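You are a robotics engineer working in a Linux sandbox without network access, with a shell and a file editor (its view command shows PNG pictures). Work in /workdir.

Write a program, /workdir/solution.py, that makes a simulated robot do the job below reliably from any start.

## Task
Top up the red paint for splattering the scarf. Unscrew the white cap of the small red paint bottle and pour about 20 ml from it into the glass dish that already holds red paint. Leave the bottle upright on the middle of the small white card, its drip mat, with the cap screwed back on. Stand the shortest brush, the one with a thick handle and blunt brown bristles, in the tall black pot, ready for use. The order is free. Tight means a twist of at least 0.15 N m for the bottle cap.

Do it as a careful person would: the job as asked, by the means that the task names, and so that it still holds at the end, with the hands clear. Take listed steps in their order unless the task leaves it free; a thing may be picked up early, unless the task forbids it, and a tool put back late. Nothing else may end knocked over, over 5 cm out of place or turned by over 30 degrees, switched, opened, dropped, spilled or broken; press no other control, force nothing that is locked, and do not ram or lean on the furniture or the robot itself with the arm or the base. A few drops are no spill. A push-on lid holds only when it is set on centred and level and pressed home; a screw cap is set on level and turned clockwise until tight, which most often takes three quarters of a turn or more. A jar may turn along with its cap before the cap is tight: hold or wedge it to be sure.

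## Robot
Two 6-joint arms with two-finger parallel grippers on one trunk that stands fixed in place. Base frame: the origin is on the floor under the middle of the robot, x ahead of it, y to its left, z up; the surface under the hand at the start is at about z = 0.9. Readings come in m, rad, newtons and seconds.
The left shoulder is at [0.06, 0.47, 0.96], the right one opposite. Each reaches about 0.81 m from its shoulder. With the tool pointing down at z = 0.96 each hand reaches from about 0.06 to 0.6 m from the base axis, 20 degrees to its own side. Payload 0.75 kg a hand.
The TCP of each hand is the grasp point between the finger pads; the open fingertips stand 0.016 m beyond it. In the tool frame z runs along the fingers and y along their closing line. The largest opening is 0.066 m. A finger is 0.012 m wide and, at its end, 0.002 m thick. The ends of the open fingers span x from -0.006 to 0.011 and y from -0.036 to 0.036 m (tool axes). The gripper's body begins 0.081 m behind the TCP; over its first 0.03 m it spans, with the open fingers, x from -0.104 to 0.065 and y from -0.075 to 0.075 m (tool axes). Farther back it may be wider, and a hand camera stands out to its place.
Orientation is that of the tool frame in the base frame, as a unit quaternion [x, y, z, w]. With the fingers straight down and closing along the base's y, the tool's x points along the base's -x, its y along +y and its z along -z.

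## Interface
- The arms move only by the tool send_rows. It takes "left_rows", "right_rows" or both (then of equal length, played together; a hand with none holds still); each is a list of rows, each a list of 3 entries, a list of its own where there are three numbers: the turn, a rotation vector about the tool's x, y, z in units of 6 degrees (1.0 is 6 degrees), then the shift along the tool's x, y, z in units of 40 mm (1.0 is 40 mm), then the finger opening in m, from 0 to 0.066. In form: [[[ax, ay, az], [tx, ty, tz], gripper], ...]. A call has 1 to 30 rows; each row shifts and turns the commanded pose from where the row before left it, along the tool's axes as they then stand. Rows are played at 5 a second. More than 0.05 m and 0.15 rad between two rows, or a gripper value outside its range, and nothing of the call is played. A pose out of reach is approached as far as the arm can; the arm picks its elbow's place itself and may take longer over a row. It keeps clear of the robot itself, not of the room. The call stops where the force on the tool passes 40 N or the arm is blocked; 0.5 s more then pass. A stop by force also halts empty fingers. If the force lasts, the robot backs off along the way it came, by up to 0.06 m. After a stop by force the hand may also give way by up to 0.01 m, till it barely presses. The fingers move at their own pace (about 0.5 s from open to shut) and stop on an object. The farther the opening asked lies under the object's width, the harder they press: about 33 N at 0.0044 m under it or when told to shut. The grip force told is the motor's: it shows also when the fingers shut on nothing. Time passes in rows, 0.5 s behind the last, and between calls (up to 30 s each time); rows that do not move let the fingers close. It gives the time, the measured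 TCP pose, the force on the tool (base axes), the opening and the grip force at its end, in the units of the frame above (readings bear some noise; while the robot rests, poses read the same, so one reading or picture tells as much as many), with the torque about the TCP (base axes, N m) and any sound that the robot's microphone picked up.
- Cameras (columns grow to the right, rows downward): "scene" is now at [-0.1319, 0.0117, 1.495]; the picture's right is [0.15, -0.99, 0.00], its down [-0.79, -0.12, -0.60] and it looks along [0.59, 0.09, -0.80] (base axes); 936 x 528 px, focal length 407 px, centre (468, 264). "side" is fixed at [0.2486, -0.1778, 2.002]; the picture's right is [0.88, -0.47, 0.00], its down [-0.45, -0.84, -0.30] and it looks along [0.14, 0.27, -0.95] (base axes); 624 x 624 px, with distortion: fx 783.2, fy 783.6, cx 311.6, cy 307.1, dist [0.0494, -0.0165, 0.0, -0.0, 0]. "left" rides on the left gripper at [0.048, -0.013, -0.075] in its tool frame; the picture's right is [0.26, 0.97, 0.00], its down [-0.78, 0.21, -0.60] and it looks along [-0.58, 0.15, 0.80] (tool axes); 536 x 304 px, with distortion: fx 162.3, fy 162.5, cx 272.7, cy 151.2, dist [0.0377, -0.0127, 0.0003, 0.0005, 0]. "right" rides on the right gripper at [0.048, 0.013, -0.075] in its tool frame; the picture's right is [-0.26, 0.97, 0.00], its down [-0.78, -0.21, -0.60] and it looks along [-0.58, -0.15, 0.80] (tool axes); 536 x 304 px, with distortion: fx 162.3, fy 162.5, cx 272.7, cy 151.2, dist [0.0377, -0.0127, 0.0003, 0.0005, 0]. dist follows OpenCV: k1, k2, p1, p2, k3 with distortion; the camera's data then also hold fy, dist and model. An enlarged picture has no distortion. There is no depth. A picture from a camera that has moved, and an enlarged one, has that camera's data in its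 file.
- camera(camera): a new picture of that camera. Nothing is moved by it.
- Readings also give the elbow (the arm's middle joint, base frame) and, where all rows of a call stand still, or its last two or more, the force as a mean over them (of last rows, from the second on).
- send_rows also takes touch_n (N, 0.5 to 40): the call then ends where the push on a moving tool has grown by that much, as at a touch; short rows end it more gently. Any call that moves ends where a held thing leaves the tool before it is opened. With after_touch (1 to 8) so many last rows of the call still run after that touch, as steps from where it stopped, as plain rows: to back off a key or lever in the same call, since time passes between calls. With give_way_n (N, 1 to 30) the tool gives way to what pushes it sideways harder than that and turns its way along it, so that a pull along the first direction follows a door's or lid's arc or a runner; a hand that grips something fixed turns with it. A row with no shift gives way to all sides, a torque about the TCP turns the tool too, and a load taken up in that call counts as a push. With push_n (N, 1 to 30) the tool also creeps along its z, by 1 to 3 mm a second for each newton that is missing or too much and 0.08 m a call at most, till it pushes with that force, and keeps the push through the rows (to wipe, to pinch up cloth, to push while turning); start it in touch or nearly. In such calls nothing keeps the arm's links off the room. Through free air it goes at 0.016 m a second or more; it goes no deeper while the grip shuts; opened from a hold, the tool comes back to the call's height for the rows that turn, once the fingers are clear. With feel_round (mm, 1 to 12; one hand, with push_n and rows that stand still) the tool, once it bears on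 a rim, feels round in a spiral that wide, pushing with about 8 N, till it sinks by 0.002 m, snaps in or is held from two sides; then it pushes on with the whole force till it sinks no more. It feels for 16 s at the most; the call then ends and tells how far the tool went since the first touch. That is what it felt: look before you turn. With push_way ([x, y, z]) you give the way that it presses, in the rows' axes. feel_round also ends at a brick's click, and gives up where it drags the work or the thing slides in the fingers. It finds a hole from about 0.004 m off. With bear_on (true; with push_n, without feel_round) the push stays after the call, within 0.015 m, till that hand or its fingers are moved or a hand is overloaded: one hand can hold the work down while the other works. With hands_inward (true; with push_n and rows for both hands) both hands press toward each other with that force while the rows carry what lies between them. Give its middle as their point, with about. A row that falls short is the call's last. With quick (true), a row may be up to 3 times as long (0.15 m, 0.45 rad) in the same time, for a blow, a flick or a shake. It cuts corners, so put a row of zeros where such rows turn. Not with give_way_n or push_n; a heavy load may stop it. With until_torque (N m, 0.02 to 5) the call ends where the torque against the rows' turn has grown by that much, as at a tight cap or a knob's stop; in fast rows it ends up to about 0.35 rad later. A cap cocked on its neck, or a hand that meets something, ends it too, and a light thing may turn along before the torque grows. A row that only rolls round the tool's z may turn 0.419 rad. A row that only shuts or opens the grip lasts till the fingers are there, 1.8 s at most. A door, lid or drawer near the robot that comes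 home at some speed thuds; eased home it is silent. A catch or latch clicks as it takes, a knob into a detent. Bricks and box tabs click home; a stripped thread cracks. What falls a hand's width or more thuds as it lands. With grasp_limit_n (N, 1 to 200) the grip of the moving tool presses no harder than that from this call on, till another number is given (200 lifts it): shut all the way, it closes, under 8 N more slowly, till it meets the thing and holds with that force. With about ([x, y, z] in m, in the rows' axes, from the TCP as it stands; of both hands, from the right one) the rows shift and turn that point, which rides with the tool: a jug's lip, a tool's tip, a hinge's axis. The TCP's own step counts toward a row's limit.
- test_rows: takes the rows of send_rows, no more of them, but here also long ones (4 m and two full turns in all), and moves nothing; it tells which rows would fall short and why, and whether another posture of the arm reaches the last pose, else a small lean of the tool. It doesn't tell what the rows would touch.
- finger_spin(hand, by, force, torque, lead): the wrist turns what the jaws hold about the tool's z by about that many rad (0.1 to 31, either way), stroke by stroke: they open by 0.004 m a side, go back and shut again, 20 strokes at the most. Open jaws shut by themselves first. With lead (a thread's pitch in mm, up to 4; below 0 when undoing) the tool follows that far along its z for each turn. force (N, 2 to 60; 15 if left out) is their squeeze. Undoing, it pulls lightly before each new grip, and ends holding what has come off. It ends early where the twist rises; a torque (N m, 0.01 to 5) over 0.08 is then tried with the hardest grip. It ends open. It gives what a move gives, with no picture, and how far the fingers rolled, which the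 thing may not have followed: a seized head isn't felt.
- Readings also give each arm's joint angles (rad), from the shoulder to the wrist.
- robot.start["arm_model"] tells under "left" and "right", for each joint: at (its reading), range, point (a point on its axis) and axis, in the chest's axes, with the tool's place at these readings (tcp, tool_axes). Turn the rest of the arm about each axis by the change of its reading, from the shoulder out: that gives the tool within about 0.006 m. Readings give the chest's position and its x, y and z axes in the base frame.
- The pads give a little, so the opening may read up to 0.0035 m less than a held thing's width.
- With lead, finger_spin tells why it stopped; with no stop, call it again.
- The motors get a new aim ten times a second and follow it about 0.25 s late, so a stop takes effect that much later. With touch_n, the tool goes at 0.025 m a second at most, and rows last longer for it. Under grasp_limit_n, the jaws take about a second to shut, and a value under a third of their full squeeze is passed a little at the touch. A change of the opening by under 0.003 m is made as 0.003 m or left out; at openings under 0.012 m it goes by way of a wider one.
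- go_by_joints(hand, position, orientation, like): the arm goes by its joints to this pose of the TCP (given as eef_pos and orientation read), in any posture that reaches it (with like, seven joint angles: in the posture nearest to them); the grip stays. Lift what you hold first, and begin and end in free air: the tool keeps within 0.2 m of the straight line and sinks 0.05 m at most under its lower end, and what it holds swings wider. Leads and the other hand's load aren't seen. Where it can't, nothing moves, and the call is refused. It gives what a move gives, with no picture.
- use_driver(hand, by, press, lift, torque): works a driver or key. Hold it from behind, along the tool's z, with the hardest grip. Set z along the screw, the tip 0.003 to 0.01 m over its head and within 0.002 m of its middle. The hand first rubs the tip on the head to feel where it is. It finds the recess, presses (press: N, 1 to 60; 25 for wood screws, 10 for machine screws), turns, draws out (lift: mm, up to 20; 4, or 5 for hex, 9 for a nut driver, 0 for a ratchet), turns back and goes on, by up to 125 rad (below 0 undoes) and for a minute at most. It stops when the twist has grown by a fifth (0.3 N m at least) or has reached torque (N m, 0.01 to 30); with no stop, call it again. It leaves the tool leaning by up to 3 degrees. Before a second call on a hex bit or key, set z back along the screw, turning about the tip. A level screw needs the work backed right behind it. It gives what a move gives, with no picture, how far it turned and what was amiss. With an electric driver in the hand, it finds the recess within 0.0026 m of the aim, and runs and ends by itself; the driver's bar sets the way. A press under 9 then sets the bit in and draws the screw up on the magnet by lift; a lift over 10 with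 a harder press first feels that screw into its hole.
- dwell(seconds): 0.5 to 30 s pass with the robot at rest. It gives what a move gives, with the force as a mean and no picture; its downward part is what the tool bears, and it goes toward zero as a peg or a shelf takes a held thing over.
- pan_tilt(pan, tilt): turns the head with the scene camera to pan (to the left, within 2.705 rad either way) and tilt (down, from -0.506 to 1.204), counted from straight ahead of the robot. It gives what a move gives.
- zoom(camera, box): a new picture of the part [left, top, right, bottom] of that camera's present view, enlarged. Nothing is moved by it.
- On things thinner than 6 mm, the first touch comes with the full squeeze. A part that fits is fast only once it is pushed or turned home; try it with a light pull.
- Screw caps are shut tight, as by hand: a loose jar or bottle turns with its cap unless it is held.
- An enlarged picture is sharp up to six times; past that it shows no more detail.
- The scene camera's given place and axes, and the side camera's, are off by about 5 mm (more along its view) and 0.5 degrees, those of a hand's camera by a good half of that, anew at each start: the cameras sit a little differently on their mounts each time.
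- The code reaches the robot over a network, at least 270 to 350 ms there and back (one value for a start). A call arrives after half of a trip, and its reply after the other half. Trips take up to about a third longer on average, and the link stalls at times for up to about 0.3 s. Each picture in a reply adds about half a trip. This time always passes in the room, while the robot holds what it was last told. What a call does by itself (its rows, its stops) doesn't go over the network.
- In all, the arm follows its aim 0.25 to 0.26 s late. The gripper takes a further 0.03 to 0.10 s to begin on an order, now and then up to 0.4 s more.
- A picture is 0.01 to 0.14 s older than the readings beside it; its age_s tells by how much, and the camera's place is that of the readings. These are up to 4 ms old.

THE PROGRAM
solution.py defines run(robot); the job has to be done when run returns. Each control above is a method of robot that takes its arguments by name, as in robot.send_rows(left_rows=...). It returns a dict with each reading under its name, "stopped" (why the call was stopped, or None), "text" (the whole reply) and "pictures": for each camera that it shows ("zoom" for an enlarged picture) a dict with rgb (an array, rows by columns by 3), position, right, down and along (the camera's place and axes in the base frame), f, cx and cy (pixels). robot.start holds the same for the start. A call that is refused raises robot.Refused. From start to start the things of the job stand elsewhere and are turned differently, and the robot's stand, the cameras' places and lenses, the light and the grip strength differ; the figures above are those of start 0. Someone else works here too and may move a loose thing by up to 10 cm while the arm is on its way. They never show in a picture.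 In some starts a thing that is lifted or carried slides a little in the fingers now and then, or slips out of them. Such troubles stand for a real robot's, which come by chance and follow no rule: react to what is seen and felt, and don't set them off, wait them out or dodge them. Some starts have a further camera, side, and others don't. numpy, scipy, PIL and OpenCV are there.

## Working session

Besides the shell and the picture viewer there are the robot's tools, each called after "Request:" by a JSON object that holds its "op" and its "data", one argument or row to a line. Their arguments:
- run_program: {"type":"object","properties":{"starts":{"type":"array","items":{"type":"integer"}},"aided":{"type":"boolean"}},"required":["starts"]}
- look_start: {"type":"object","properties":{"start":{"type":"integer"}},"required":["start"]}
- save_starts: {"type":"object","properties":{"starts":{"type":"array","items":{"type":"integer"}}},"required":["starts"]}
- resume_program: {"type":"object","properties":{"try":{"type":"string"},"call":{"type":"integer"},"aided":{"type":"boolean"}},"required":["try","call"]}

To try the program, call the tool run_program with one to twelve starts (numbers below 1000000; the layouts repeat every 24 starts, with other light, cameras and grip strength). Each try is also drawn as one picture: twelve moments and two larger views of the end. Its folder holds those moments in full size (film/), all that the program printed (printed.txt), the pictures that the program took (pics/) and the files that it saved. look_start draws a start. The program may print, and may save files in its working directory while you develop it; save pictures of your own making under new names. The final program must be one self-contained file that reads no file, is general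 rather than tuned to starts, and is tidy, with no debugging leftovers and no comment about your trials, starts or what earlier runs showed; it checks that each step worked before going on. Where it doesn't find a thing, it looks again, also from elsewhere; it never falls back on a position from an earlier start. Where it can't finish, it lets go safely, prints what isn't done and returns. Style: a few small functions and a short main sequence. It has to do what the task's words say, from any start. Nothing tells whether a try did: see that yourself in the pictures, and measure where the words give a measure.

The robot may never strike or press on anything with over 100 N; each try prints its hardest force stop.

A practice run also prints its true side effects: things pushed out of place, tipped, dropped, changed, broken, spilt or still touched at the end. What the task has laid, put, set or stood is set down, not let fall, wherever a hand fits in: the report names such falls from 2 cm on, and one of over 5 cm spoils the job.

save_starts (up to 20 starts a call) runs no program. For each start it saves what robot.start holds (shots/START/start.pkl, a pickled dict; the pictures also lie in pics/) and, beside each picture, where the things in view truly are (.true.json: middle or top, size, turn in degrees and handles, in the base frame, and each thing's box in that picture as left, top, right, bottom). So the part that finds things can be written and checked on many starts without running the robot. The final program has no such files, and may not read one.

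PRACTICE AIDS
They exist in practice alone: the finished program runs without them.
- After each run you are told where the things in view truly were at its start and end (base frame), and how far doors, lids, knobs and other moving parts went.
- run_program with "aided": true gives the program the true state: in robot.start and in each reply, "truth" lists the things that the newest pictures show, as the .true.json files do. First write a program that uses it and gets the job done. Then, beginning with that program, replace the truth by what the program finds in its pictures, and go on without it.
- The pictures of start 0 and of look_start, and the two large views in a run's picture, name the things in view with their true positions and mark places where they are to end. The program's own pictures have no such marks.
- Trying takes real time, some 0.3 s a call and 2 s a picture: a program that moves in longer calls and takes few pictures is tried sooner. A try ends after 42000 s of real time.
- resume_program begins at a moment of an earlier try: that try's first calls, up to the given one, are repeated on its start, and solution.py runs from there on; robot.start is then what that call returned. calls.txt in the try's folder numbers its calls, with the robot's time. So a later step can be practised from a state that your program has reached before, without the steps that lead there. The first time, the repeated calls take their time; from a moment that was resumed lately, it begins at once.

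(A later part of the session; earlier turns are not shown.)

```bash
cd /workdir && wc -l src/*.py && cat src/a_geometry.py src/b_vision.py
```

```text
  166 src/a_geometry.py
  191 src/b_vision.py
   88 src/c_things.py
  187 src/d_arm.py
  311 src/e_cell.py
  116 src/f_moves.py
  135 src/g_brush.py
  107 src/h_bottle.py
  195 src/i_cap.py
  121 src/j_pour.py
   63 src/k_main.py
 1680 total
from contextlib import closing, suppress
from copy import copy
from itertools import product

import cv2
import numpy as np
from scipy.spatial.distance import cdist
from scipy.spatial.transform import Rotation

# ---------------------------------------------------------------- geometry

MM = 0.001
DEG = np.pi / 180
TABLE = 0.9
UP = np.array([0.0, 0.0, 1.0])


def unit(v):
    return v / np.linalg.norm(v, axis=-1, keepdims=True)


def shift(x=0.0, y=0.0, z=0.0):
    T = np.eye(4)
    T[:3, 3] = x, y, z
    return T


def turn(axis, angle):
    """Rotation about the x (0), y (1) or z (2) axis as a 4 x 4 pose."""
    T, i, j = np.eye(4), (axis + 1) % 3, (axis + 2) % 3
    T[i, i] = T[j, j] = np.cos(angle)
    T[j, i] = np.sin(angle)
    T[i, j] = -T[j, i]
    return T


def motion(v):
    """Pose from a shift and a rotation vector."""
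    T = shift(*v[:3])
    T[:3, :3] = cv2.Rodrigues(np.asarray(v[3:6], float))[0]
    return T


def twist(T):
    """Shift and rotation vector of a pose."""
    return np.r_[T[:3, 3], Rotation.from_matrix(T[:3, :3]).as_rotvec()]


def inv(T):
    out = np.eye(4)
    out[:3, :3] = T[:3, :3].T
    out[:3, 3] = -T[:3, 3] @ T[:3, :3]
    return out


def apply(T, points):
    return points @ T[:3, :3].T + T[:3, 3]


def angle_between(a, b):
    return np.arccos(np.clip(unit(a) @ unit(b), -1, 1))


def apart(A, B):
    """The distance between two poses, seen from above."""
    return np.linalg.norm(A[:2, 3] - B[:2, 3])


def between(A, B, step, turn_step):
    """Poses on the straight way from A (left out) to B."""
    v = twist(inv(A) @ B)
    n = int(max(1, np.ceil(np.linalg.norm(v[:3]) / step), np.ceil(np.linalg.norm(v[3:]) / turn_step)))
    return [A @ motion(v * (i + 1) / n) for i in range(n)]


def above(T, height):
    return shift(z=height) @ T


def behind(T, distance):
    return T @ shift(z=-distance)


def upright(T, place):
    """The pose stood upright at a place, without turning it about the vertical."""
    return shift(*place[:3, 3]) @ turn(2, np.arctan2(T[1, 0] - T[0, 1], T[0, 0] + T[1, 1]))


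def grid(xs, ys, zs):
    """All combinations of the coordinates, given in mm."""
    return np.stack(np.meshgrid(xs, ys, zs), -1).reshape(-1, 3) * MM


def circle(radius, z, n=12):
    a = np.arange(n) * 2 * np.pi / n
    return np.stack([radius * np.cos(a), radius * np.sin(a), z + 0 * a], 1) * MM


def balls(points, radius):
    return np.c_[points, np.full(len(points), radius * MM)]


def carry(T, spheres):
    return np.c_[apply(T, spheres[:, :3]), spheres[:, 3]]


def gaps(spheres, cylinders):
    """Distances between balls and upright cylinders (x, y, radius, top)."""
    side = np.linalg.norm(spheres[:, None, :2] - cylinders[:, :2], axis=2) - cylinders[:, 2]
    over = spheres[:, 2:3] - cylinders[:, 3]
    return np.where((side > 0) & (over > 0), np.hypot(side, over), np.maximum(side, over)) - spheres[:, 3:]


def ball_gap(a, b):
    return (cdist(a[:, :3], b[:, :3]) - a[:, 3:] - b[:, 3]).min()


# ---------------------------------------------------------------- kinematics

SIGN = {"left": -1, "right": 1}
UPPER_ARM, FOREARM, HAND, ELBOW_OFFSET = 0.3059, 0.3, 0.1998, 0.1966
JOINT_LOW = np.array([-3.054, -1.815, 0.035, -3.054, -1.833, -3.054])
JOINT_HIGH = np.array([3.054, 1.222, 3.106, 3.054, 2.199, 3.054])
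LINK_TO_TOOL = turn(1, np.pi / 2)


def shoulder(hand):
    return np.array([0.06, -0.47 * SIGN[hand], 0.96])


def tool_pose(point, heading, pitch, roll=0.0):
    """TCP at the point, the fingers pointing along the heading and down by the pitch."""
    return shift(*point) @ turn(2, heading) @ turn(1, pitch) @ turn(0, roll) @ LINK_TO_TOOL


def bearing(hand, point):
    d = point[:2] - shoulder(hand)[:2]
    return np.arctan2(d[1], d[0])


def links(hand, q):
    """Elbow and wrist points and the tool's pose for six joint angles."""
    s = SIGN[hand]
    base = shift(*shoulder(hand)) @ turn(2, s * q[0])
    elbow = base @ turn(1, q[1] + ELBOW_OFFSET) @ shift(z=UPPER_ARM)
    wrist = elbow @ turn(1, q[2] - ELBOW_OFFSET - np.pi / 2) @ shift(FOREARM)
    tool = wrist @ turn(0, s * q[3]) @ turn(1, q[4]) @ turn(0, s * q[5]) @ shift(HAND) @ LINK_TO_TOOL
    return elbow[:3, 3], wrist[:3, 3], tool


def postures(hand, T):
    """The joint angles, elbow up, that put the tool at T."""
    w = T[:3, 3] - HAND * T[:3, 2] - shoulder(hand)
    d = np.linalg.norm(w)
    if not 0.1 < d < UPPER_ARM + FOREARM:
        return []
    yaw, lean = np.arctan2(w[1], w[0]), np.arctan2(np.hypot(w[0], w[1]), w[2])
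    upper = lean - np.arccos((UPPER_ARM**2 + d * d - FOREARM**2) / (2 * UPPER_ARM * d)) - ELBOW_OFFSET
    fore = lean + np.arccos((FOREARM**2 + d * d - UPPER_ARM**2) / (2 * FOREARM * d))
    W = (turn(2, yaw) @ turn(1, fore - np.pi / 2)).T @ T @ LINK_TO_TOOL.T
    s, bend = SIGN[hand], np.arccos(np.clip(W[0, 0], -1, 1))
    found = [np.array([s * yaw, upper, fore - upper, s * np.arctan2(f * W[1, 0], -f * W[2, 0]), f * bend,
                       s * np.arctan2(f * W[0, 1], f * W[0, 2])]) for f in (1, -1)]
    return [q for q in found if (q > JOINT_LOW).all() and (q < JOINT_HIGH).all()]


# ---------------------------------------------------------------- pictures

class View:
    """A picture without distortion, with the pose that its camera was read to have."""

    def __init__(self, picture):
        rgb, self.f = picture["rgb"], picture["f"]
        self.centre = np.array([picture["cx"], picture["cy"]]) - 0.5
        if "dist" in picture:
            lens = np.array([[self.f, 0, self.centre[0]], [0, picture["fy"], self.centre[1]], [0, 0, 1]])
            self.f, self.centre = 2 * self.f, 2 * self.centre
            ideal = np.array([[self.f, 0, self.centre[0]], [0, self.f, self.centre[1]], [0, 0, 1]])
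            size = 2 * rgb.shape[1], 2 * rgb.shape[0]
            maps = cv2.initUndistortRectifyMap(lens, picture["dist"], None, ideal, size, cv2.CV_32FC1)
            rgb = cv2.remap(rgb, *maps, cv2.INTER_CUBIC, borderMode=cv2.BORDER_REPLICATE)
        self.rgb = rgb
        self.size = np.array(rgb.shape[1::-1])
        self.lab = cv2.GaussianBlur(cv2.cvtColor(rgb, cv2.COLOR_RGB2LAB).astype(np.float32), (0, 0), 1.1)
        u, _, v = np.linalg.svd(np.stack([picture["right"], picture["down"], picture["along"]], 1))
        self.read = shift(*picture["position"])
        self.read[:3, :3] = u @ v
        self.pose = self.read
        self.blockers = np.zeros((0, 4))

    def pixels(self, points):
        """Where points given in the camera's frame show."""
        return self.centre + self.f * points[..., :2] / np.maximum(points[..., 2:], 1e-3)

    def project(self, points):
        return self.pixels(apply(inv(self.pose), points))

    def inside(self, pixels, border=4):
        return ((pixels > border) & (pixels < self.size - 1 - border)).all(-1)

    def hidden(self, points):
        """Which points, given in the camera's frame, lie behind one of the blocking balls."""
        centres, radii = self.blockers[:, :3], self.blockers[:, 3]
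        along = unit(points) @ centres.T
        near = (centres ** 2).sum(1) - along ** 2 < radii ** 2
        return (near & (along > 0) & (along < np.linalg.norm(points, axis=1)[:, None])).any(1)


def sample(image, pixels):
    """The image's values at an array of pixels of any shape."""
    flat = pixels.reshape(-1, 2).astype(np.float32)
    padded = np.resize(flat, (-(-len(flat) // 1024), 1024, 2))
    values = cv2.remap(image, padded, None, cv2.INTER_LINEAR, borderMode=cv2.BORDER_REPLICATE)
    return values.reshape(-1, *image.shape[2:])[:len(flat)].reshape(*pixels.shape[:-1], *image.shape[2:])


# ---------------------------------------------------------------- outlines and their fit to edges

def segment(a, b, gap):
    """Points along an edge, each with the edge's direction."""
    a, b = np.array(a, float), np.array(b, float)
    t = np.linspace(0.05, 0.95, max(3, int(np.linalg.norm(b - a) / gap)))[:, None]
    return np.hstack([a + (b - a) * t, np.tile(unit(b - a), (len(t), 1))])


def polygon(corners, gap):
    edges = np.vstack([segment(a, b, gap) for a, b in zip(corners, np.roll(corners, 1, 0))])
    return lambda eye: edges


def revolved(walls, rings, gap):
    """Outline of a body of revolution about z, in mm.

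    A wall is (r0, z0, r1, z1). A ring is (r, z, face): its near half always shows, and its far half
    from above where face is 1 or from below where it is -1.
    """
    def outline(eye):
        eye, parts = eye / MM, []
        towards, distance = np.arctan2(eye[1], eye[0]), max(np.hypot(eye[0], eye[1]), 1e-6)
        for r0, z0, r1, z1 in walls:
            grazing = (r0 + (r1 - r0) / (z1 - z0) * (eye[2] - z0)) / distance
            if abs(grazing) < 0.95:
                for a in towards + np.arccos(grazing) * np.array([1, -1]):
                    c, s = np.cos(a), np.sin(a)
                    parts.append(segment([r0 * c, r0 * s, z0], [r1 * c, r1 * s, z1], gap))
        for r, z, face in rings:
            a = np.arange(0, 2 * np.pi, gap / r)
            a = a[(distance * np.cos(a - towards) > r) | (face * (eye[2] - z) > 0)]
            parts.append(np.stack([r * np.cos(a), r * np.sin(a), z + 0 * a, -np.sin(a), np.cos(a), 0 * a], 1))
        return np.vstack(parts) * [MM, MM, MM, 1, 1, 1]
    return outline


def placed(outline, T):
    """The outline of a thing that is fixed at T in another frame."""
    def moved(eye):
        edges = outline(apply(inv(T), eye))
        return np.hstack([apply(T, edges[:, :3]), edges[:, 3:] @ T[:3, :3].T])
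    return moved


def expected_edges(view, outline, T):
    """The visible outline of a thing at T in the camera's frame: its points, their pixels and normals."""
    edges = outline(inv(T)[:3, 3])
    points = apply(T, edges[:, :3])
    pixels = view.pixels(points)
    along = view.pixels(points + 1e-4 * edges[:, 3:] @ T[:3, :3].T) - pixels + 1e-12
    keep = (points[:, 2] > 0.02) & view.inside(pixels) & ~view.hidden(points)
    return edges[keep, :3], pixels[keep], unit(along[keep])[:, ::-1] * [1, -1]


def best_overlay(view, pixels, normals, reach, roll):
    """The pixels shifted by up to reach and turned by up to roll so that they lie on the most edges."""
    gradient = np.dstack([cv2.Sobel(view.lab, -1, 1, 0), cv2.Sobel(view.lab, -1, 0, 1)]) / 8
    steps = np.arange(-int(reach / 2), int(reach / 2) + 1) * 2
    moves = np.stack(np.meshgrid(steps, steps), -1).reshape(-1, 1, 2)
    few = slice(None, None, 1 + len(pixels) // 120)
    middle, best = pixels.mean(0), (-1, pixels)
    turns = int(roll * np.linalg.norm(pixels - middle, axis=1).max() / 4)
    for angle in np.linspace(-roll, roll, 2 * turns + 1) if turns else [0]:
        turned = (pixels - middle) @ turn(2, angle)[:2, :2].T + middle
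        at = np.clip(np.round(turned[few] + moves).astype(int), 0, view.size - 1)
        g = gradient[at[..., 1], at[..., 0]]
        across = np.linalg.norm(g[..., :3] * normals[few, :1] + g[..., 3:] * normals[few, 1:], axis=-1)
        score = (across / (across + 4)).mean(1)
        if score.max() > best[0]:
            best = score.max(), turned + moves[score.argmax()]
    return best[1]


def nearest_edges(view, pixels, normals, reach):
    """The marked edge near each pixel along its normal, and whether there is one."""
    steps = np.arange(-reach - 1, reach + 1.01, 0.5)
    line = sample(view.lab, pixels[:, None] + steps[:, None] * normals[:, None])
    g, steps = np.linalg.norm(line[:, 2:] - line[:, :-2], axis=-1), steps[2:-2]
    a, b, c = g[:, :-2], g[:, 1:-1], g[:, 2:]
    merit = ((b >= a) & (b >= c) & (b > 1.5)) * np.sqrt(b) * np.exp(-(steps / reach) ** 2)
    pick = np.arange(len(g)), merit.argmax(1)
    a, b, c = a[pick], b[pick], c[pick]
    offset = steps[pick[1]] + np.clip(0.25 * (a - c) / np.minimum(a - 2 * b + c, -1e-6), -0.25, 0.25)
    return pixels + offset[:, None] * normals, merit[pick] > 0


def solve(matches, x, spread, noise):
    """Robust least squares: a match is (view, place, points, pixels, normals), x has a prior around zero."""
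    def misses(x):
        return np.concatenate([[0]] + [((view.pixels(apply(place(x), points)) - pixels) * normals).sum(1)
                                       for view, place, points, pixels, normals in matches if len(points)])
    r = misses(x)
    J = np.stack([(misses(x + 1e-3 * s) - r) / 1e-3 for s in np.diag(spread)], 1) / noise
    r, z, dz = r / noise, x / spread, np.zeros(len(x))
    for _ in range(8):
        weighted = J.T / (1 + (r + J @ dz) ** 2) / 4
        dz = -np.linalg.solve(weighted @ J + np.eye(len(x)), weighted @ r + z)
    return x + dz * spread


def overlay_matches(sightings, x, reach, roll=0.0):
    """Matches that pull the sightings of one view, as a whole, to where they fit the picture best."""
    view = sightings[0][0]
    found = [expected_edges(view, outline, place(x)) for _, outline, place in sightings]
    pixels, normals = (np.vstack([f[k] for f in found]) for k in (1, 2))
    if len(pixels) < 10:
        return []
    moved = np.split(best_overlay(view, pixels, normals, reach, roll), np.cumsum([len(f[0]) for f in found]))
    return [(view, s[2], f[0], m, f[2]) for s, f, m in zip(sightings, found, moved)]


def edge_matches(sightings, x, reach):
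    """For each (view, outline, place(x)) the match of its outline with the picture's edges within reach."""
    matches = []
    for view, outline, place in sightings:
        points, pixels, normals = expected_edges(view, outline, place(x))
        edges, ok = nearest_edges(view, pixels, normals, reach) if len(points) else (pixels, slice(0))
        matches.append((view, place, points[ok], edges[ok], normals[ok]))
    return matches


def refine(sightings, x, spread, reaches=(10, 6, 4, 2.5, 2)):
    """Fit x so that the sightings lie on the pictures' edges."""
    for reach in reaches:
        x = solve(edge_matches(sightings, x, reach), x, spread, reach / 4)
    return x


def support(sightings, x):
    """The share of the expected outline that lies on edges."""
    hits = [np.zeros(0, bool)]
    for view, outline, place in sightings:
        _, pixels, normals = expected_edges(view, outline, place(x))
        if len(pixels):
            edges, ok = nearest_edges(view, pixels, normals, 3)
            hits.append(ok & (np.linalg.norm(edges - pixels, axis=1) < 1.5))
    hits = np.concatenate(hits)
    return hits.sum() / max(len(hits), 30)
```

```bash
cd /workdir && cat src/c_things.py
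```

```text
# ---------------------------------------------------------------- the things and how they are recognised

# A thing's frame is on the table under it. The "body" is the bottle without its cap.
BRUSH_AXIS = shift(z=7 * MM) @ turn(1, np.pi / 2)
OUTLINES = {
    "card": polygon(grid([63.5, -63.5], [44.45, -44.45], 0.7)[[0, 1, 3, 2]], 5 * MM),
    "table edge": lambda eye: np.vstack([segment([0, -0.3, z], [0, 0.3, z], 5 * MM) for z in (0, -0.036)]),
    "pot": revolved([(37.9, 20, 39.8, 120)], [(39.9, 124.1, 1)], 6),
    "dish": revolved([], [(34.2, 35.5, 1)], 5),
    "bottle": revolved([(17.2, 5, 17.2, 65), (15.4, 79, 15.4, 96)],
                       [(15.3, 76.9, 0), (15.1, 98.1, 1), (17, 65.6, 0), (16.1, 1, 0)], 4),
    "body": revolved([(17, 5, 17, 65), (10.2, 78, 10.2, 93)], [(10.2, 94.3, 1), (16.9, 65.6, 0), (16.4, 1, 0)], 3),
    "cap": revolved([(15.4, 2, 15.4, 19)], [(15.3, 0, -1), (15.1, 21.2, 1)], 2.5),
    "brush": placed(revolved([(3.7, -72, 7, -8), (7, -3, 6.3, 20), (6.3, 22, 6.8, 50), (7.2, 54, 7.8, 72)],
                             [(7.5, 73, 1), (3, -73.5, -1), (6.3, 20, 0), (7, 52, 0)], 2.5), BRUSH_AXIS),
}
BOTTLE_BALLS = np.vstack([balls(circle(12, 5, 8), 5), balls(grid(0, 0, [18, 34, 50, 62]), 17.5), balls(grid(0, 0, 85), 13)])
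SHAPES = {
    "bottle": BOTTLE_BALLS,
    "body": BOTTLE_BALLS,
    "cap": balls(circle(8, 8, 6), 8),
    "brush": np.vstack([balls(grid(np.linspace(-70, -30, 6), 0, 7), 5), balls(grid(np.linspace(-20, 66, 9), 0, 7), 7.5)]),
}
WIDTHS = {"bottle": 0.031, "body": 0.032, "cap": 0.031, "brush": 0.013}
PROBES = {
    "card": [("white", True, grid([-55, -20, 20, 55], [-36, 0, 36], 0)),
             ("white", False, np.vstack([grid([-40, 0, 40], [-54, 54], 0), grid([-74, 74], [-34, 34], 0)]))],
    "table edge": [("bare", True, grid([-12, 5, 25], [-300, -150, 0, 150, 300], 0)),
                   ("bare", False, grid([-4, -25], [-300, -150, 0, 150, 300], -36))],
    "pot": [("dark", True, grid(0, [-30, -10, 10, 30], [10, 50, 90])), ("dark", True, circle(28, 124)),
            ("dark", False, np.vstack([grid(0, [-52, 52], [20, 70, 120]), grid([-54], [-15, 15], 0)]))],
    "dish": [("red", True, circle(23, 20)), ("red", True, circle(8, 20, 4)), ("red", False, circle(44, 20))],
    "bottle": [("red", True, grid(-12, [-11, 0, 11], [8, 20, 32, 66])), ("white", True, grid(0, [-9, 0, 9], [86, 98])),
               ("red", False, grid(0, [-24, 24], [10, 25, 40]))],
    "body": [("red", True, grid(-12, [-11, 0, 11], [8, 20, 32, 66])), ("red", True, grid(-9, [-5, 0, 5], [80, 88])),
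             ("red", False, grid(0, [-24, 24], [10, 25, 40]))],
    "cap": [("white", True, circle(11, 21)), ("bare", True, circle(27, 0)[3:10]), ("white", False, circle(26, 21))],
    "brush": [("white", True, grid([-69, -60, -40, -20, 0, 15, 35, 46], 0, 9)), ("white", False, grid([-60, -30, 0, 30], -14, 9)),
              ("white", False, grid([-60, -30, 0, 30], 14, 9)), ("white", False, grid([-82, 60, 70], 0, 9))],
}
YAWS = {"table edge": np.arange(-15, 16) * DEG, "card": np.arange(-90, 90, 6) * DEG, "brush": np.arange(-180, 180, 5) * DEG}
WORK_AREA = grid(np.arange(180, 760, 4), np.arange(-450, 450, 4), TABLE / MM)


def ramp(value, low, high):
    return np.clip((value - low) / (high - low), 0, 1)


def redness(view, points):
    """How red the picture is at these points."""
    light = np.log(sample(view.rgb, view.project(points)) + 6.0)
    return ramp(light[..., 0] - light[..., 1], 0.45, 0.95)


def colour_maps(view):
    """How red, white, dark or like the bare table each pixel is, compared with the table's colour."""
    light = np.log(cv2.GaussianBlur(view.rgb, (0, 0), 0.8).astype(np.float32) + 6)
    pixels = view.project(WORK_AREA[::7])
    tone = light - np.median(sample(light, pixels[view.inside(pixels)]), 0)
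    r, g, b = np.moveaxis(tone, 2, 0)
    red = ramp(r - g, 0.3, 0.7)
    return {"red": red, "white": ramp(b, 0.25, 0.5) * ramp(g, 0.05, 0.25), "dark": ramp(-r, 0.5, 0.8) * (1 - red),
            "bare": ramp(-abs(r - b), -0.25, -0.12) * ramp(-abs(g), -0.45, -0.25)}


def candidates(view, maps, name, count=3):
    """The likeliest poses of a thing by the colours on and around it, with their scores."""
    def rate(places, yaw):
        score = 1 - 0.02 * abs(places[:, 1])
        for colour, wanted, points in PROBES[name]:
            seen = sample(maps[colour], view.project(places[:, None] + apply(turn(2, yaw), points))).mean(1)
            score = score * (seen if wanted else 1 - 0.8 * seen)
        return score
    yaws = YAWS.get(name, np.zeros(1))
    places = WORK_AREA[view.inside(view.project(WORK_AREA))]
    if len(yaws) > 1:
        places = places[sample(cv2.dilate(maps[PROBES[name][0][0]], np.ones((31, 31))), view.project(places)) > 0.3]
    if not len(places):
        return []
    scores = np.array([rate(places, yaw) for yaw in yaws])
    found = []
    for _ in range(count):
        k, i = np.unravel_index(scores.argmax(), scores.shape)
        found.append((shift(*places[i]) @ turn(2, yaws[k]), scores[k, i]))
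        scores[np.ix_(np.cos(yaws - yaws[k]) > -0.5, np.linalg.norm(places - places[i], axis=1) < 0.05)] = 0
    return found
```

```bash
cd /workdir && cat src/d_arm.py src/e_cell.py
```

```text
# ---------------------------------------------------------------- the arms

OPEN = 0.066
NOTHING = np.zeros((0, 4))
FRICTION = np.array([0.0025, 0.015, 0.008, 0.003, 0.0035, 0.003])


class Trouble(Exception):
    """A step did not work out."""


def finger_balls():
    """One finger, on the +y side of a shut gripper, as balls in the tool's frame."""
    parts = []
    for z in (13.5, 10.5, 7, 3, -1.5, -7, -13, -20, -29, -39, -51, -64):
        low, high, inner, radius = (np.interp(-z, [-16, 42, 58], v)
                                    for v in ([-3, -24, -29], [11, 29, 29], [0, 4, 5], [2, 12, 13]))
        parts.append(balls(grid(np.linspace(low + radius, high - radius, 4), inner + radius, z), radius))
    return np.vstack(parts)


FINGER = finger_balls()
GRIPPER_BODY = np.vstack([
    balls(grid([-7, 7], np.linspace(-63, 63, 9), -90), 17),
    balls(grid([-98, -74], [-12, 12], [-107, -125]), 16),
    balls(grid([-50, -30], 0, -124), 20),
    balls(grid([30, 53], [-13, 13], -87), 15),
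    balls(grid(0, 0, [-135, -165, -200]), 38)])


def hand_balls(opening):
    finger = FINGER + [0, opening / 2, 0, 0]
    return np.vstack([finger, finger * [1, -1, 1, 1], GRIPPER_BODY])


class Arm:
    """One arm. Its joints q are as read; its poses are true ones, as far as its error is known."""

    def __init__(self, robot, hand):
        self.robot, self.hand, self.twin = robot, hand, None
        self.error = np.zeros(15)
        self.grip = self.wide = OPEN
        self.holds, self.in_hand = None, np.eye(4)
        self.take_in(robot.start, np.delete(robot.start[hand + "_joint angles"], 2))

    def take_in(self, reply, aimed=None):
        """Take in a reply's readings. The lag is how far friction holds the joints behind their aim."""
        q = np.delete(reply[self.hand + "_joint angles"], 2)
        self.lag = np.clip((self.q + self.lag if aimed is None else aimed) - q, -FRICTION, FRICTION)
        self.q, self.opening = q, reply[self.hand + "_opening"]
        self.read = shift(*reply[self.hand + "_eef_pos"])
        self.read[:3, :3] = Rotation.from_quat(reply[self.hand + "_orientation"]).as_matrix()
        self.torque = -self.read[:3, 2] @ reply[self.hand + "_moment"]

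    def note(self, reply, aimed=None):
        self.take_in(reply, aimed)
        self.twin.take_in(reply)
        return reply["stopped"]

    def wait(self, seconds=0.5):
        self.note(self.robot.dwell(seconds=seconds))

    def pose_at(self, q):
        return shift(*self.error[6:9]) @ links(self.hand, q + self.error[:6])[2]

    @property
    def pose(self):
        return self.pose_at(self.q) @ inv(links(self.hand, self.q)[2]) @ self.read

    @property
    def thing(self):
        """The pose of what the hand holds."""
        return self.pose @ self.in_hand

    def tool_for(self, pose):
        return pose @ inv(self.in_hand)

    def camera_pose(self, q, read, error):
        """Where the hand's camera truly is, given its read pose, joint offsets, base shift and mount error."""
        true = shift(*error[6:9]) @ links(self.hand, q + error[:6])[2]
        return true @ inv(links(self.hand, q)[2]) @ read @ motion(error[9:])

    def postures(self, T):
        return [q - self.error[:6] for q in postures(self.hand, shift(*-self.error[6:9]) @ T)]

    def follow(self, poses, q=None):
        """Joint angles along the poses, without a jump, or None."""
        path = [self.q if q is None else q]
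        for T in poses:
            near = [q for q in self.postures(T) if abs(q - path[-1]).max() < 0.6]
            if not near:
                return None
            path.append(near[0])
        return path[1:]

    def balls(self, q=None, opening=None, loaded=True):
        """The hand, its load and the forearm as balls (x, y, z, radius)."""
        elbow, wrist, T = links(self.hand, (self.q if q is None else q) + self.error[:6])
        load = carry(self.in_hand, SHAPES[self.holds]) if self.holds and loaded else NOTHING
        hand = np.vstack([hand_balls(opening or self.opening), load])
        return np.vstack([carry(T, hand), balls(np.linspace(wrist, elbow, 7)[1:], 40)]) + np.r_[self.error[6:9], 0]

    def send(self, steps, aimed=None, **options):
        """Play steps (shift and rotation vector) as rows. Gives the reason if they were stopped."""
        rows = [[(v[3:] / (6 * DEG)).tolist(), (v[:3] / 0.04).tolist(), self.grip] for v in steps]
        return self.note(self.robot.send_rows(**{self.hand + "_rows": rows}, **options), aimed)

    def play(self, path, boost=1.0):
        """Go through the joint angles, a row each, aiming ahead of them by the joints' friction."""
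        for first in range(0, len(path), 30):
            steps, q, lag = [], self.q, self.lag
            aim = links(self.hand, q + lag)[2]
            part = path[first:first + 30]
            for i, goal in enumerate(part):
                ahead = part[min(i + 2, len(part) - 1)] - q
                lag = lag + boost * np.clip(abs(ahead) / 0.002 - 0.5, 0, 1) * (FRICTION * np.sign(ahead) - lag)
                q, v = goal, twist(inv(aim) @ links(self.hand, goal + lag)[2])
                steps.append(v / max(1, np.linalg.norm(v[:3]) / 0.049, np.linalg.norm(v[3:]) / 0.149))
                aim = aim @ motion(steps[-1])
            stopped = self.send(steps, q + lag)
            if stopped:
                raise Trouble(f"the {self.hand} arm was stopped ({stopped})")

    def trace(self, poses):
        path = self.follow(poses)
        if path is None:
            raise Trouble(f"the {self.hand} arm cannot follow its way")
        self.play(path)

    def line(self, goal, step=0.01, tolerance=0.005):
        """Move straight to a pose, close in on it, and take back the aim so that the joints do not creep on."""
        self.trace(between(self.pose, goal, step, 6 * step))
        for slack in np.array([0, 0, 0, 0.3, 0.6, 0.9, 1.2, 1.5]) * MM:
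            miss = twist(inv(self.pose) @ goal)
            if max(np.linalg.norm(miss[:3]), np.linalg.norm(miss[3:]) / 8) < tolerance + slack:
                break
            self.play(self.follow([goal]) or [], boost=0.7)
        self.send([twist(inv(links(self.hand, self.q + self.lag)[2]) @ links(self.hand, self.q)[2])], self.q)
        log("line", self.hand, (self.pose[:3, 3] - goal[:3, 3]) / MM)  #D

    def sink(self, goal, step=0.0025, press=0.009):
        """Lower the tool in short steps, steering with arm and wrist, till it is at the goal or something holds it up.

        That shows in how far it trails its aim: by press near the goal, and by more where it is still high.
        """
        def nudge(v):
            aimed = self.follow([self.pose_at(self.q + self.lag) @ motion(v)])
            if not aimed:
                raise Trouble(f"the {self.hand} hand cannot go down")
            return self.send([v], aimed[0])
        self.trace([above(self.pose, -1.5 * MM)])
        height, trail, stopped = (self.pose - goal)[2, 3], 0, None
        while height > 0 and trail < press + max(0, height - 0.008) and not stopped:
            miss = twist(inv(self.pose) @ above(goal, height))
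            aside = 0.7 * miss[:3] / max(1, np.linalg.norm(miss[:3]) / 0.004)
            stopped = nudge(np.r_[aside - step * self.pose[2, :3], np.cross(UP, aside) / HAND + 0.3 * miss[3:]])
            before, height = height, (self.pose - goal)[2, 3]
            trail = max(0, trail + step - (before - height))
            TRAIL.append((self.pose - goal)[:3, 3] / MM)  #D
        if trail > 0.003 and not stopped:
            nudge(np.r_[(trail - 0.003) * self.pose[2, :3], 0, 0, 0])
        log("sink", self.hand, trail / MM, twist(inv(goal) @ self.pose)[3:] / DEG, trail_text())  #D

    def roll(self, end, pitch=0.0, rate=0.1, **options):
        """Roll the tool towards this reading of its last joint, along a thread, by one call's worth at most."""
        angle = np.clip(end - self.q[5], -30 * rate, 30 * rate)
        count = min(30, int(abs(angle) / rate) + 1)
        step = np.array([0, 0, pitch / (2 * np.pi), 0, 0, 1]) * SIGN[self.hand] * angle / count
        return self.send([step] * count, **options)

    def open(self, opening=None):
        """Open the fingers, by default as wide as they were last."""
        self.grip = self.wide = opening or self.wide
        self.holds = None
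        self.send(np.zeros((2, 6)))

    def shut(self, name, force=200):
        self.grip = 0.0
        self.send(np.zeros((2, 6)), grasp_limit_n=force)
        self.check_hold(name)

    def check_hold(self, name=None):
        """Make sure that the fingers are as far apart as the thing is wide."""
        name = name or self.holds
        if not name or abs(self.opening + 2 * MM - WIDTHS[name]) > 0.005:
            self.holds = None
            raise Trouble(f"the {self.hand} hand does not hold the {name or 'thing'}")
# ---------------------------------------------------------------- the work place

CYLINDERS = {"pot": (0.041, 0.126), "dish": (0.035, 0.037), "bottle": (0.018, 0.1), "cap": (0.016, 0.022)}
LANDMARKS = ("card", "pot", "dish", "bottle")
CLUTTER_HEIGHT = 0.17
HEAD_SPREAD = np.array([0.005, 0.005, 0.008, 0.012, 0.012, 0.012])
ARM_SPREAD = np.r_[np.array([1, 0.5, 0.5, 2.5, 2, 3]) * DEG, np.array([6, 3, 3, 2, 2, 3.5]) * MM, [0.25 * DEG] * 3]


class Cell:
    """The robot and what it knows about the table."""

    def __init__(self, robot):
        self.robot, self.rng = robot, np.random.default_rng(1)
        self.left, self.right = self.arms = Arm(robot, "left"), Arm(robot, "right")
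        self.left.twin, self.right.twin = self.right, self.left
        self.head = np.zeros(6)
        self.places, self.clutter = {"table edge": shift(0.15, 0, TABLE)}, NOTHING
        self.camera, self.loose = None, ["table edge", *LANDMARKS, "brush"]
        self.hold, self.uncapped, self.first_level, self.tilt = None, False, None, 70 * DEG

    def looks(self, name):
        """The name of the shape that a thing has just now."""
        return "body" if name == "bottle" and self.uncapped else name

    def aim_head(self, pan=0.0, tilt=0.75):
        self.robot.pan_tilt(pan=pan, tilt=tilt)
        self.camera = View(self.robot.camera(camera="scene")["pictures"]["scene"])

    def block(self, view):
        view.blockers = carry(inv(view.pose), np.vstack([arm.balls(loaded=False) for arm in self.arms])) + [0, 0, 0, 2 * MM]
        return view

    def zoom(self, point, radius):
        """An enlarged scene picture of what lies within the radius of a point."""
        self.camera.pose = self.camera.read @ motion(self.head)
        middle = self.camera.project(np.array(point, float))
        half = self.camera.f * radius / np.linalg.norm(point - self.camera.pose[:3, 3])
        half = np.minimum(max(half, 45) * np.array([1.77, 1]), self.camera.size / 2)
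        middle = np.clip(middle, half, self.camera.size - half)
        box = np.r_[middle - half, middle + half].round().astype(int).tolist()
        view = View(self.robot.zoom(camera="scene", box=box)["pictures"]["zoom"])
        view.pose = view.read @ motion(self.head)
        return self.block(view)

    def overview(self):
        return self.zoom([0.47, -0.03, TABLE], 0.33)

    def snapshot(self, arm):
        """A picture from a hand's camera."""
        arm.wait()
        view = View(self.robot.camera(camera=arm.hand)["pictures"][arm.hand])
        view.pose = arm.camera_pose(arm.q, view.read, arm.error)
        self.block(view)
        view.blockers = view.blockers[view.blockers[:, 2] > view.blockers[:, 3] + 5 * MM]
        return view

    def near_edge(self, inset, y):
        edge = self.places["table edge"]
        return shift(*(edge @ shift(inset, y - edge[1, 3]))[:3, 3])

    def obstacles(self, without=()):
        """The table and the things on it as upright cylinders."""
        found = [[*(self.places["table edge"] @ shift(100))[:2, 3], 100, TABLE - 0.02 * ("table" in without)]]
        for name, place in self.places.items():
            if name in CYLINDERS and name not in without:
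                found.append([*place[:2, 3], CYLINDERS[name][0], TABLE + CYLINDERS[name][1]])
            elif name == "brush" and name not in without:
                found.extend([x, y, 0.009, z] for x, y, z in apply(place, grid(np.linspace(-68, 68, 9), 0, 16)))
        if "brush" not in self.loose:
            found.append([*self.places["pot"][:2, 3], 0.05, TABLE + 0.15])
        return np.vstack([found, NOTHING if "clutter" in without else self.clutter])

    def room(self, arm, without=(), **shape):
        """A function that tells the arm's clearance from everything else at given joint angles."""
        cylinders, others = self.obstacles(without), arm.twin.balls()

        def clearance(q):
            spheres = arm.balls(q, **shape)
            return min(gaps(spheres, cylinders).min(), ball_gap(spheres, others))
        return clearance

    def route(self, arm, goal, without=(), margin=0.025):
        """Joint angles, a row apart, on a free way to the goal: direct, or else by raised or random postures."""
        clearance = self.room(arm, without)

        def leg(a, b):
            n = int(np.ceil(max(abs(b - a) @ [0.7, 0.7, 0.45, 0.15, 0.2, 0] / 0.04, abs(b - a).sum() / 0.13, 1)))
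            return list(np.linspace(a, b, n + 1)[1:])

        def raised(q):
            return q + self.rng.normal([0, -0.2, -0.1, 0, 0, 0], [0.15, 0.25, 0.25, 0.3, 0.3, 0.3])
        ends = [(arm.pose_at(q)[:3, 3], clearance(q)) for q in (arm.q, goal)]

        def free(q):
            point = arm.pose_at(q)[:3, 3]
            need = min(margin, *(max(gap, 0) * 0.8 + 0.1 * np.linalg.norm(point - end) - 2 * MM for end, gap in ends))
            return (q > JOINT_LOW).all() and (q < JOINT_HIGH).all() and q[2] > 0.4 and point[0] > 0.1 and clearance(q) > need
        for attempt in range(300):
            vias = [[], [raised((arm.q + goal) / 2)], [raised(arm.q), raised(goal)]][attempt and 1 + attempt % 2]
            stops = [arm.q, *vias, goal]
            path = [q for a, b in zip(stops, stops[1:]) for q in leg(a, b)]
            if all(free(q) for q in vias + path[::4] + path):
                return path
        raise Trouble(f"the {arm.hand} arm finds no free way")

    def travel(self, arm, goal, without=()):
        """Take the arm to the joint angles through free air."""
        arm.play(self.route(arm, goal, without))

    def park(self, *arms):
        for arm in arms or self.arms:
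            goal = min(arm.postures(tool_pose([0.25, -0.5 * SIGN[arm.hand], 1.16], 0, np.pi / 2)), key=lambda q: abs(q[3]))
            if abs(goal - arm.q).max() > 0.15:
                self.travel(arm, goal)


# ---------------------------------------------------------------- finding things

def fit_poses(views, things, reach):
    """Fit things, each (outline, guess, spread, pivot), to pictures of which the first has the trusted camera.

    Gives their poses and the edges' support for each.
    """
    n = len(things)
    spread = np.concatenate([thing[2] for thing in things] + [[0.002] * 3 + [0.015] * 3] * (len(views) - 1))

    def pose(i, x):
        _, guess, _, pivot = things[i]
        return guess @ pivot @ motion(x[6 * i:]) @ inv(pivot)

    def camera(k, x):
        return views[k].pose @ motion(x[6 * (n + k - 1):]) if k else views[0].pose
    sightings = [(view, things[i][0], lambda x, i=i, k=k: inv(camera(k, x)) @ pose(i, x))
                 for i in range(n) for k, view in enumerate(views)]
    x, roll = np.zeros(len(spread)), min(max(spread[3:6]), 8 * DEG)
    for share in (1, 0.4):
        matches = [m for sighting in sightings for m in overlay_matches([sighting], x, reach * share, roll * share)]
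        x = refine(sightings, solve(matches, x, spread, 2), spread, (7, 4, 2.5, 2))
    sketch(sightings, x)  #D
    return [pose(i, x) for i in range(n)], [support(sightings[i * len(views):][:len(views)], x) for i in range(n)]


def fit_on_table(view, name, guess, reach=40):
    """The pose of a thing that rests on the table, from one picture, and the edges' support."""
    spread = [0.02, 0.02, 1e-6, 1e-6, 1e-6, 0.2 if name in YAWS else 1e-6]
    (pose,), (held,) = fit_poses([view], [(OUTLINES[name], guess, spread, np.eye(4))], reach)
    return pose, held


def close_up(cell, name, place):
    return cell.zoom(place[:3, 3] + UP * CYLINDERS.get(name, (0, 0))[1] / 2, 0.095)


def search(cell, view, maps, name, enlarge):
    """The pose of a thing in a picture, found by its colours and confirmed by its outline, or None."""
    found, best, seen = None, 0.33, None
    for guess, score in candidates(view, maps, cell.looks(name)):
        if score > best:
            if enlarge and (seen is None or apart(guess, seen) > 0.03):
                seen, view = guess, close_up(cell, name, guess)
            place, held = fit_on_table(view, cell.looks(name), guess)
            if score * held > best:
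                found, best = place, score * held
    log("search", name, best, found if found is None else found[:2, 3])  #D
    return found


def find_clutter(cell, view, maps):
    """Whatever else stands on the table, as tall thin cylinders."""
    known = [np.c_[np.tile([x, y], (5, 1)), np.linspace(TABLE, top, 5), [radius + 0.015] * 5]
             for x, y, radius, top in cell.obstacles(["clutter"])[1:]]
    view.blockers = np.vstack([view.blockers, carry(inv(view.pose), np.vstack(known))])
    points = apply(inv(view.pose), WORK_AREA)
    odd = sample(np.maximum(maps["bare"], maps["white"]), view.pixels(points)) < 0.4
    odd &= view.inside(view.pixels(points)) & (apply(inv(cell.places["table edge"]), WORK_AREA)[:, 0] > 0.02)
    odd[odd] = ~view.hidden(points[odd] * 1.1)
    odd = odd.reshape(-1, len(np.unique(WORK_AREA[:, 0]))).astype(np.uint8)
    odd = cv2.erode(odd, np.ones((4, 4), np.uint8))[::3, ::3] > 0
    spots = WORK_AREA.reshape(-1, len(np.unique(WORK_AREA[:, 0])), 3)[::3, ::3][odd]
    return np.c_[spots[:, :2], np.tile([0.012, TABLE + CLUTTER_HEIGHT], (len(spots), 1))]


def viewpoints(cell):
    """Pictures of the table, each with whether it can be enlarged: from the head, the head turned, and the free hands."""
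    yield cell.overview(), True
    try:
        for pan, tilt in ((0.3, 0.9), (-0.3, 0.6)):
            cell.aim_head(pan, tilt)
            yield cell.overview(), True
    finally:
        cell.aim_head()
    for arm in cell.arms:
        if arm.grip:
            for q in arm.postures(tool_pose([0.38, -0.13 * SIGN[arm.hand], 1.17], 0, np.pi / 2, np.pi / 2 * SIGN[arm.hand]))[:1]:
                cell.travel(arm, q)
                view = cell.snapshot(arm)
                cell.park(arm)
                yield view, False


def survey(cell, *names):
    """Find the things anew, from as many viewpoints as it takes."""
    missing, first = list(names), None
    with closing(viewpoints(cell)) as views:
        for view, enlarge in views:
            maps = colour_maps(view)
            first = first or (view, maps)
            for name in list(missing):
                place = search(cell, view, maps, name, enlarge)
                if place is not None:
                    cell.places[name] = place
                    missing.remove(name)
            if not missing:
                return first
    raise Trouble(f"the {missing[0]} was not found")


def survey_all(cell):
    """With the arms out of the way, find everything that stands or lies on the table."""
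    cell.park()
    cell.clutter = find_clutter(cell, *survey(cell, *cell.loose))


# ---------------------------------------------------------------- calibration

def lookouts(cell, arm, count):
    """Well spread postures high over the table from which the hand's camera sees the landmarks."""
    camera = View(cell.robot.start["pictures"][arm.hand])
    mount = inv(Arm(cell.robot, arm.hand).read) @ camera.read
    camera.blockers = carry(inv(mount), hand_balls(OPEN)[:2 * len(FINGER)]) + [0, 0, 0, 8 * MM]
    marks = np.array([cell.places[name][:3, 3] for name in LANDMARKS])
    good = []
    for _ in range(20000):
        point = cell.rng.uniform([0.2, -0.3, 1.06], [0.5, 0.3, 1.2])
        heading, pitch, roll = cell.rng.uniform([-0.7, 0.3, -3], [0.7, 1.7, 3])
        T = tool_pose(point, bearing(arm.hand, point) + heading, pitch, roll)
        seen = apply(inv(T @ mount), marks)
        shows = (seen[:, 2] > 0) & camera.inside(camera.pixels(seen), 60) & ~camera.hidden(seen)
        if shows[0] and shows.sum() >= 3 and seen[0, 2] < 0.33 and apply(T, GRIPPER_BODY[:, :3])[:, 2].min() > 1.08:
            good += [q for q in arm.postures(T) if q[4] > 0.25 and abs(q[3]) < 1.4 and q[2] > 0.9]
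        if len(good) >= 40:
            break
    good, chosen = np.array(good), []
    for _ in range(min(count, len(good))):
        spacing = cdist(good * [1, 1, 1, 1, 1, 0.5], np.array(chosen or [good.mean(0)]) * [1, 1, 1, 1, 1, 0.5]).min(1)
        chosen.append(good[spacing.argmax()])
    return sorted(chosen, key=lambda q: q[5])


def adjust(cell, zooms, shots):
    """Fit the errors of the head and the arms and the landmarks' places to all pictures at once."""
    first = {name: 36 + 3 * i for i, name in enumerate(LANDMARKS)}
    spread = np.r_[HEAD_SPREAD, ARM_SPREAD, ARM_SPREAD, [0.05, 0.05, 0.1], [0.05, 0.05, 1e-6] * 3]
    x = np.r_[cell.head, cell.left.error, cell.right.error, np.zeros(12)]

    def place(name, x):
        dx, dy, yaw = x[first[name]:][:3]
        return cell.places[name] @ shift(dx, dy) @ turn(2, yaw)

    def sighting(view, name, camera):
        return view, OUTLINES[name], lambda x: inv(camera(x)) @ place(name, x)
    sightings = [sighting(view, name, lambda x, view=view: view.read @ motion(x[:6])) for name, view in zooms.items()]
    matches = edge_matches(sightings, x, 4)
    for arm, q, view in shots:
        at = 6 + 15 * cell.arms.index(arm)
        rough = [sighting(view, name, lambda x, view=view: view.read @ motion(x[:6])) for name in zooms]
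        seen = [sighting(view, name, lambda x, a=arm, q=q, view=view, at=at: a.camera_pose(q, view.read, x[at:at + 15]))
                for name in zooms]
        alone = [(view, outline, lambda y, pose=pose: pose(np.r_[y, x[6:]])) for _, outline, pose in rough]
        loose, y = np.array([0.008] * 3 + [0.04] * 3), np.zeros(6)
        y = refine(alone, solve(overlay_matches(alone, y, 50, 7 * DEG), y, loose * [0.3, 0.3, 0.3, 1, 1, 1], 2), loose)
        if support(alone, y) > 0.35:
            matches += [(view, s[2], *m[2:]) for s, m in zip(seen, edge_matches(alone, y, 3))]
            sightings += seen
    for noise in (10, 3, 1):
        x = solve(matches, x, spread, noise)
    x = refine(sightings, x, spread, (6, 4, 2.5, 2))
    cell.head, cell.left.error, cell.right.error = x[:6], x[6:21], x[21:36]
    fit = support(sightings, x)
    for name in zooms:
        cell.places[name] = place(name, x)
    return fit


def calibrate(cell):
    zooms = {name: close_up(cell, name, cell.places[name]) for name in LANDMARKS}
    adjust(cell, zooms, [])
    shots = []
    for arm in cell.arms:
        for q in lookouts(cell, arm, 6):
            cell.travel(arm, q)
            view = cell.snapshot(arm)
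            shots.append((arm, arm.q, view))
        cell.park(arm)
    return adjust(cell, zooms, shots)


def prepare(cell):
    """Find the things and calibrate the cameras and the arms on them, again if one was moved meanwhile."""
    cell.park()
    cell.aim_head()
    survey_all(cell)
    fit = calibrate(cell)
    before = dict(cell.places)
    survey_all(cell)
    log("calibrated", fit, [apart(before[name], cell.places[name]) / MM for name in LANDMARKS])  #D
    if fit < 0.6 or max(apart(before[name], cell.places[name]) for name in LANDMARKS) > 0.005:
        raise Trouble("the calibration does not agree with the pictures")
```

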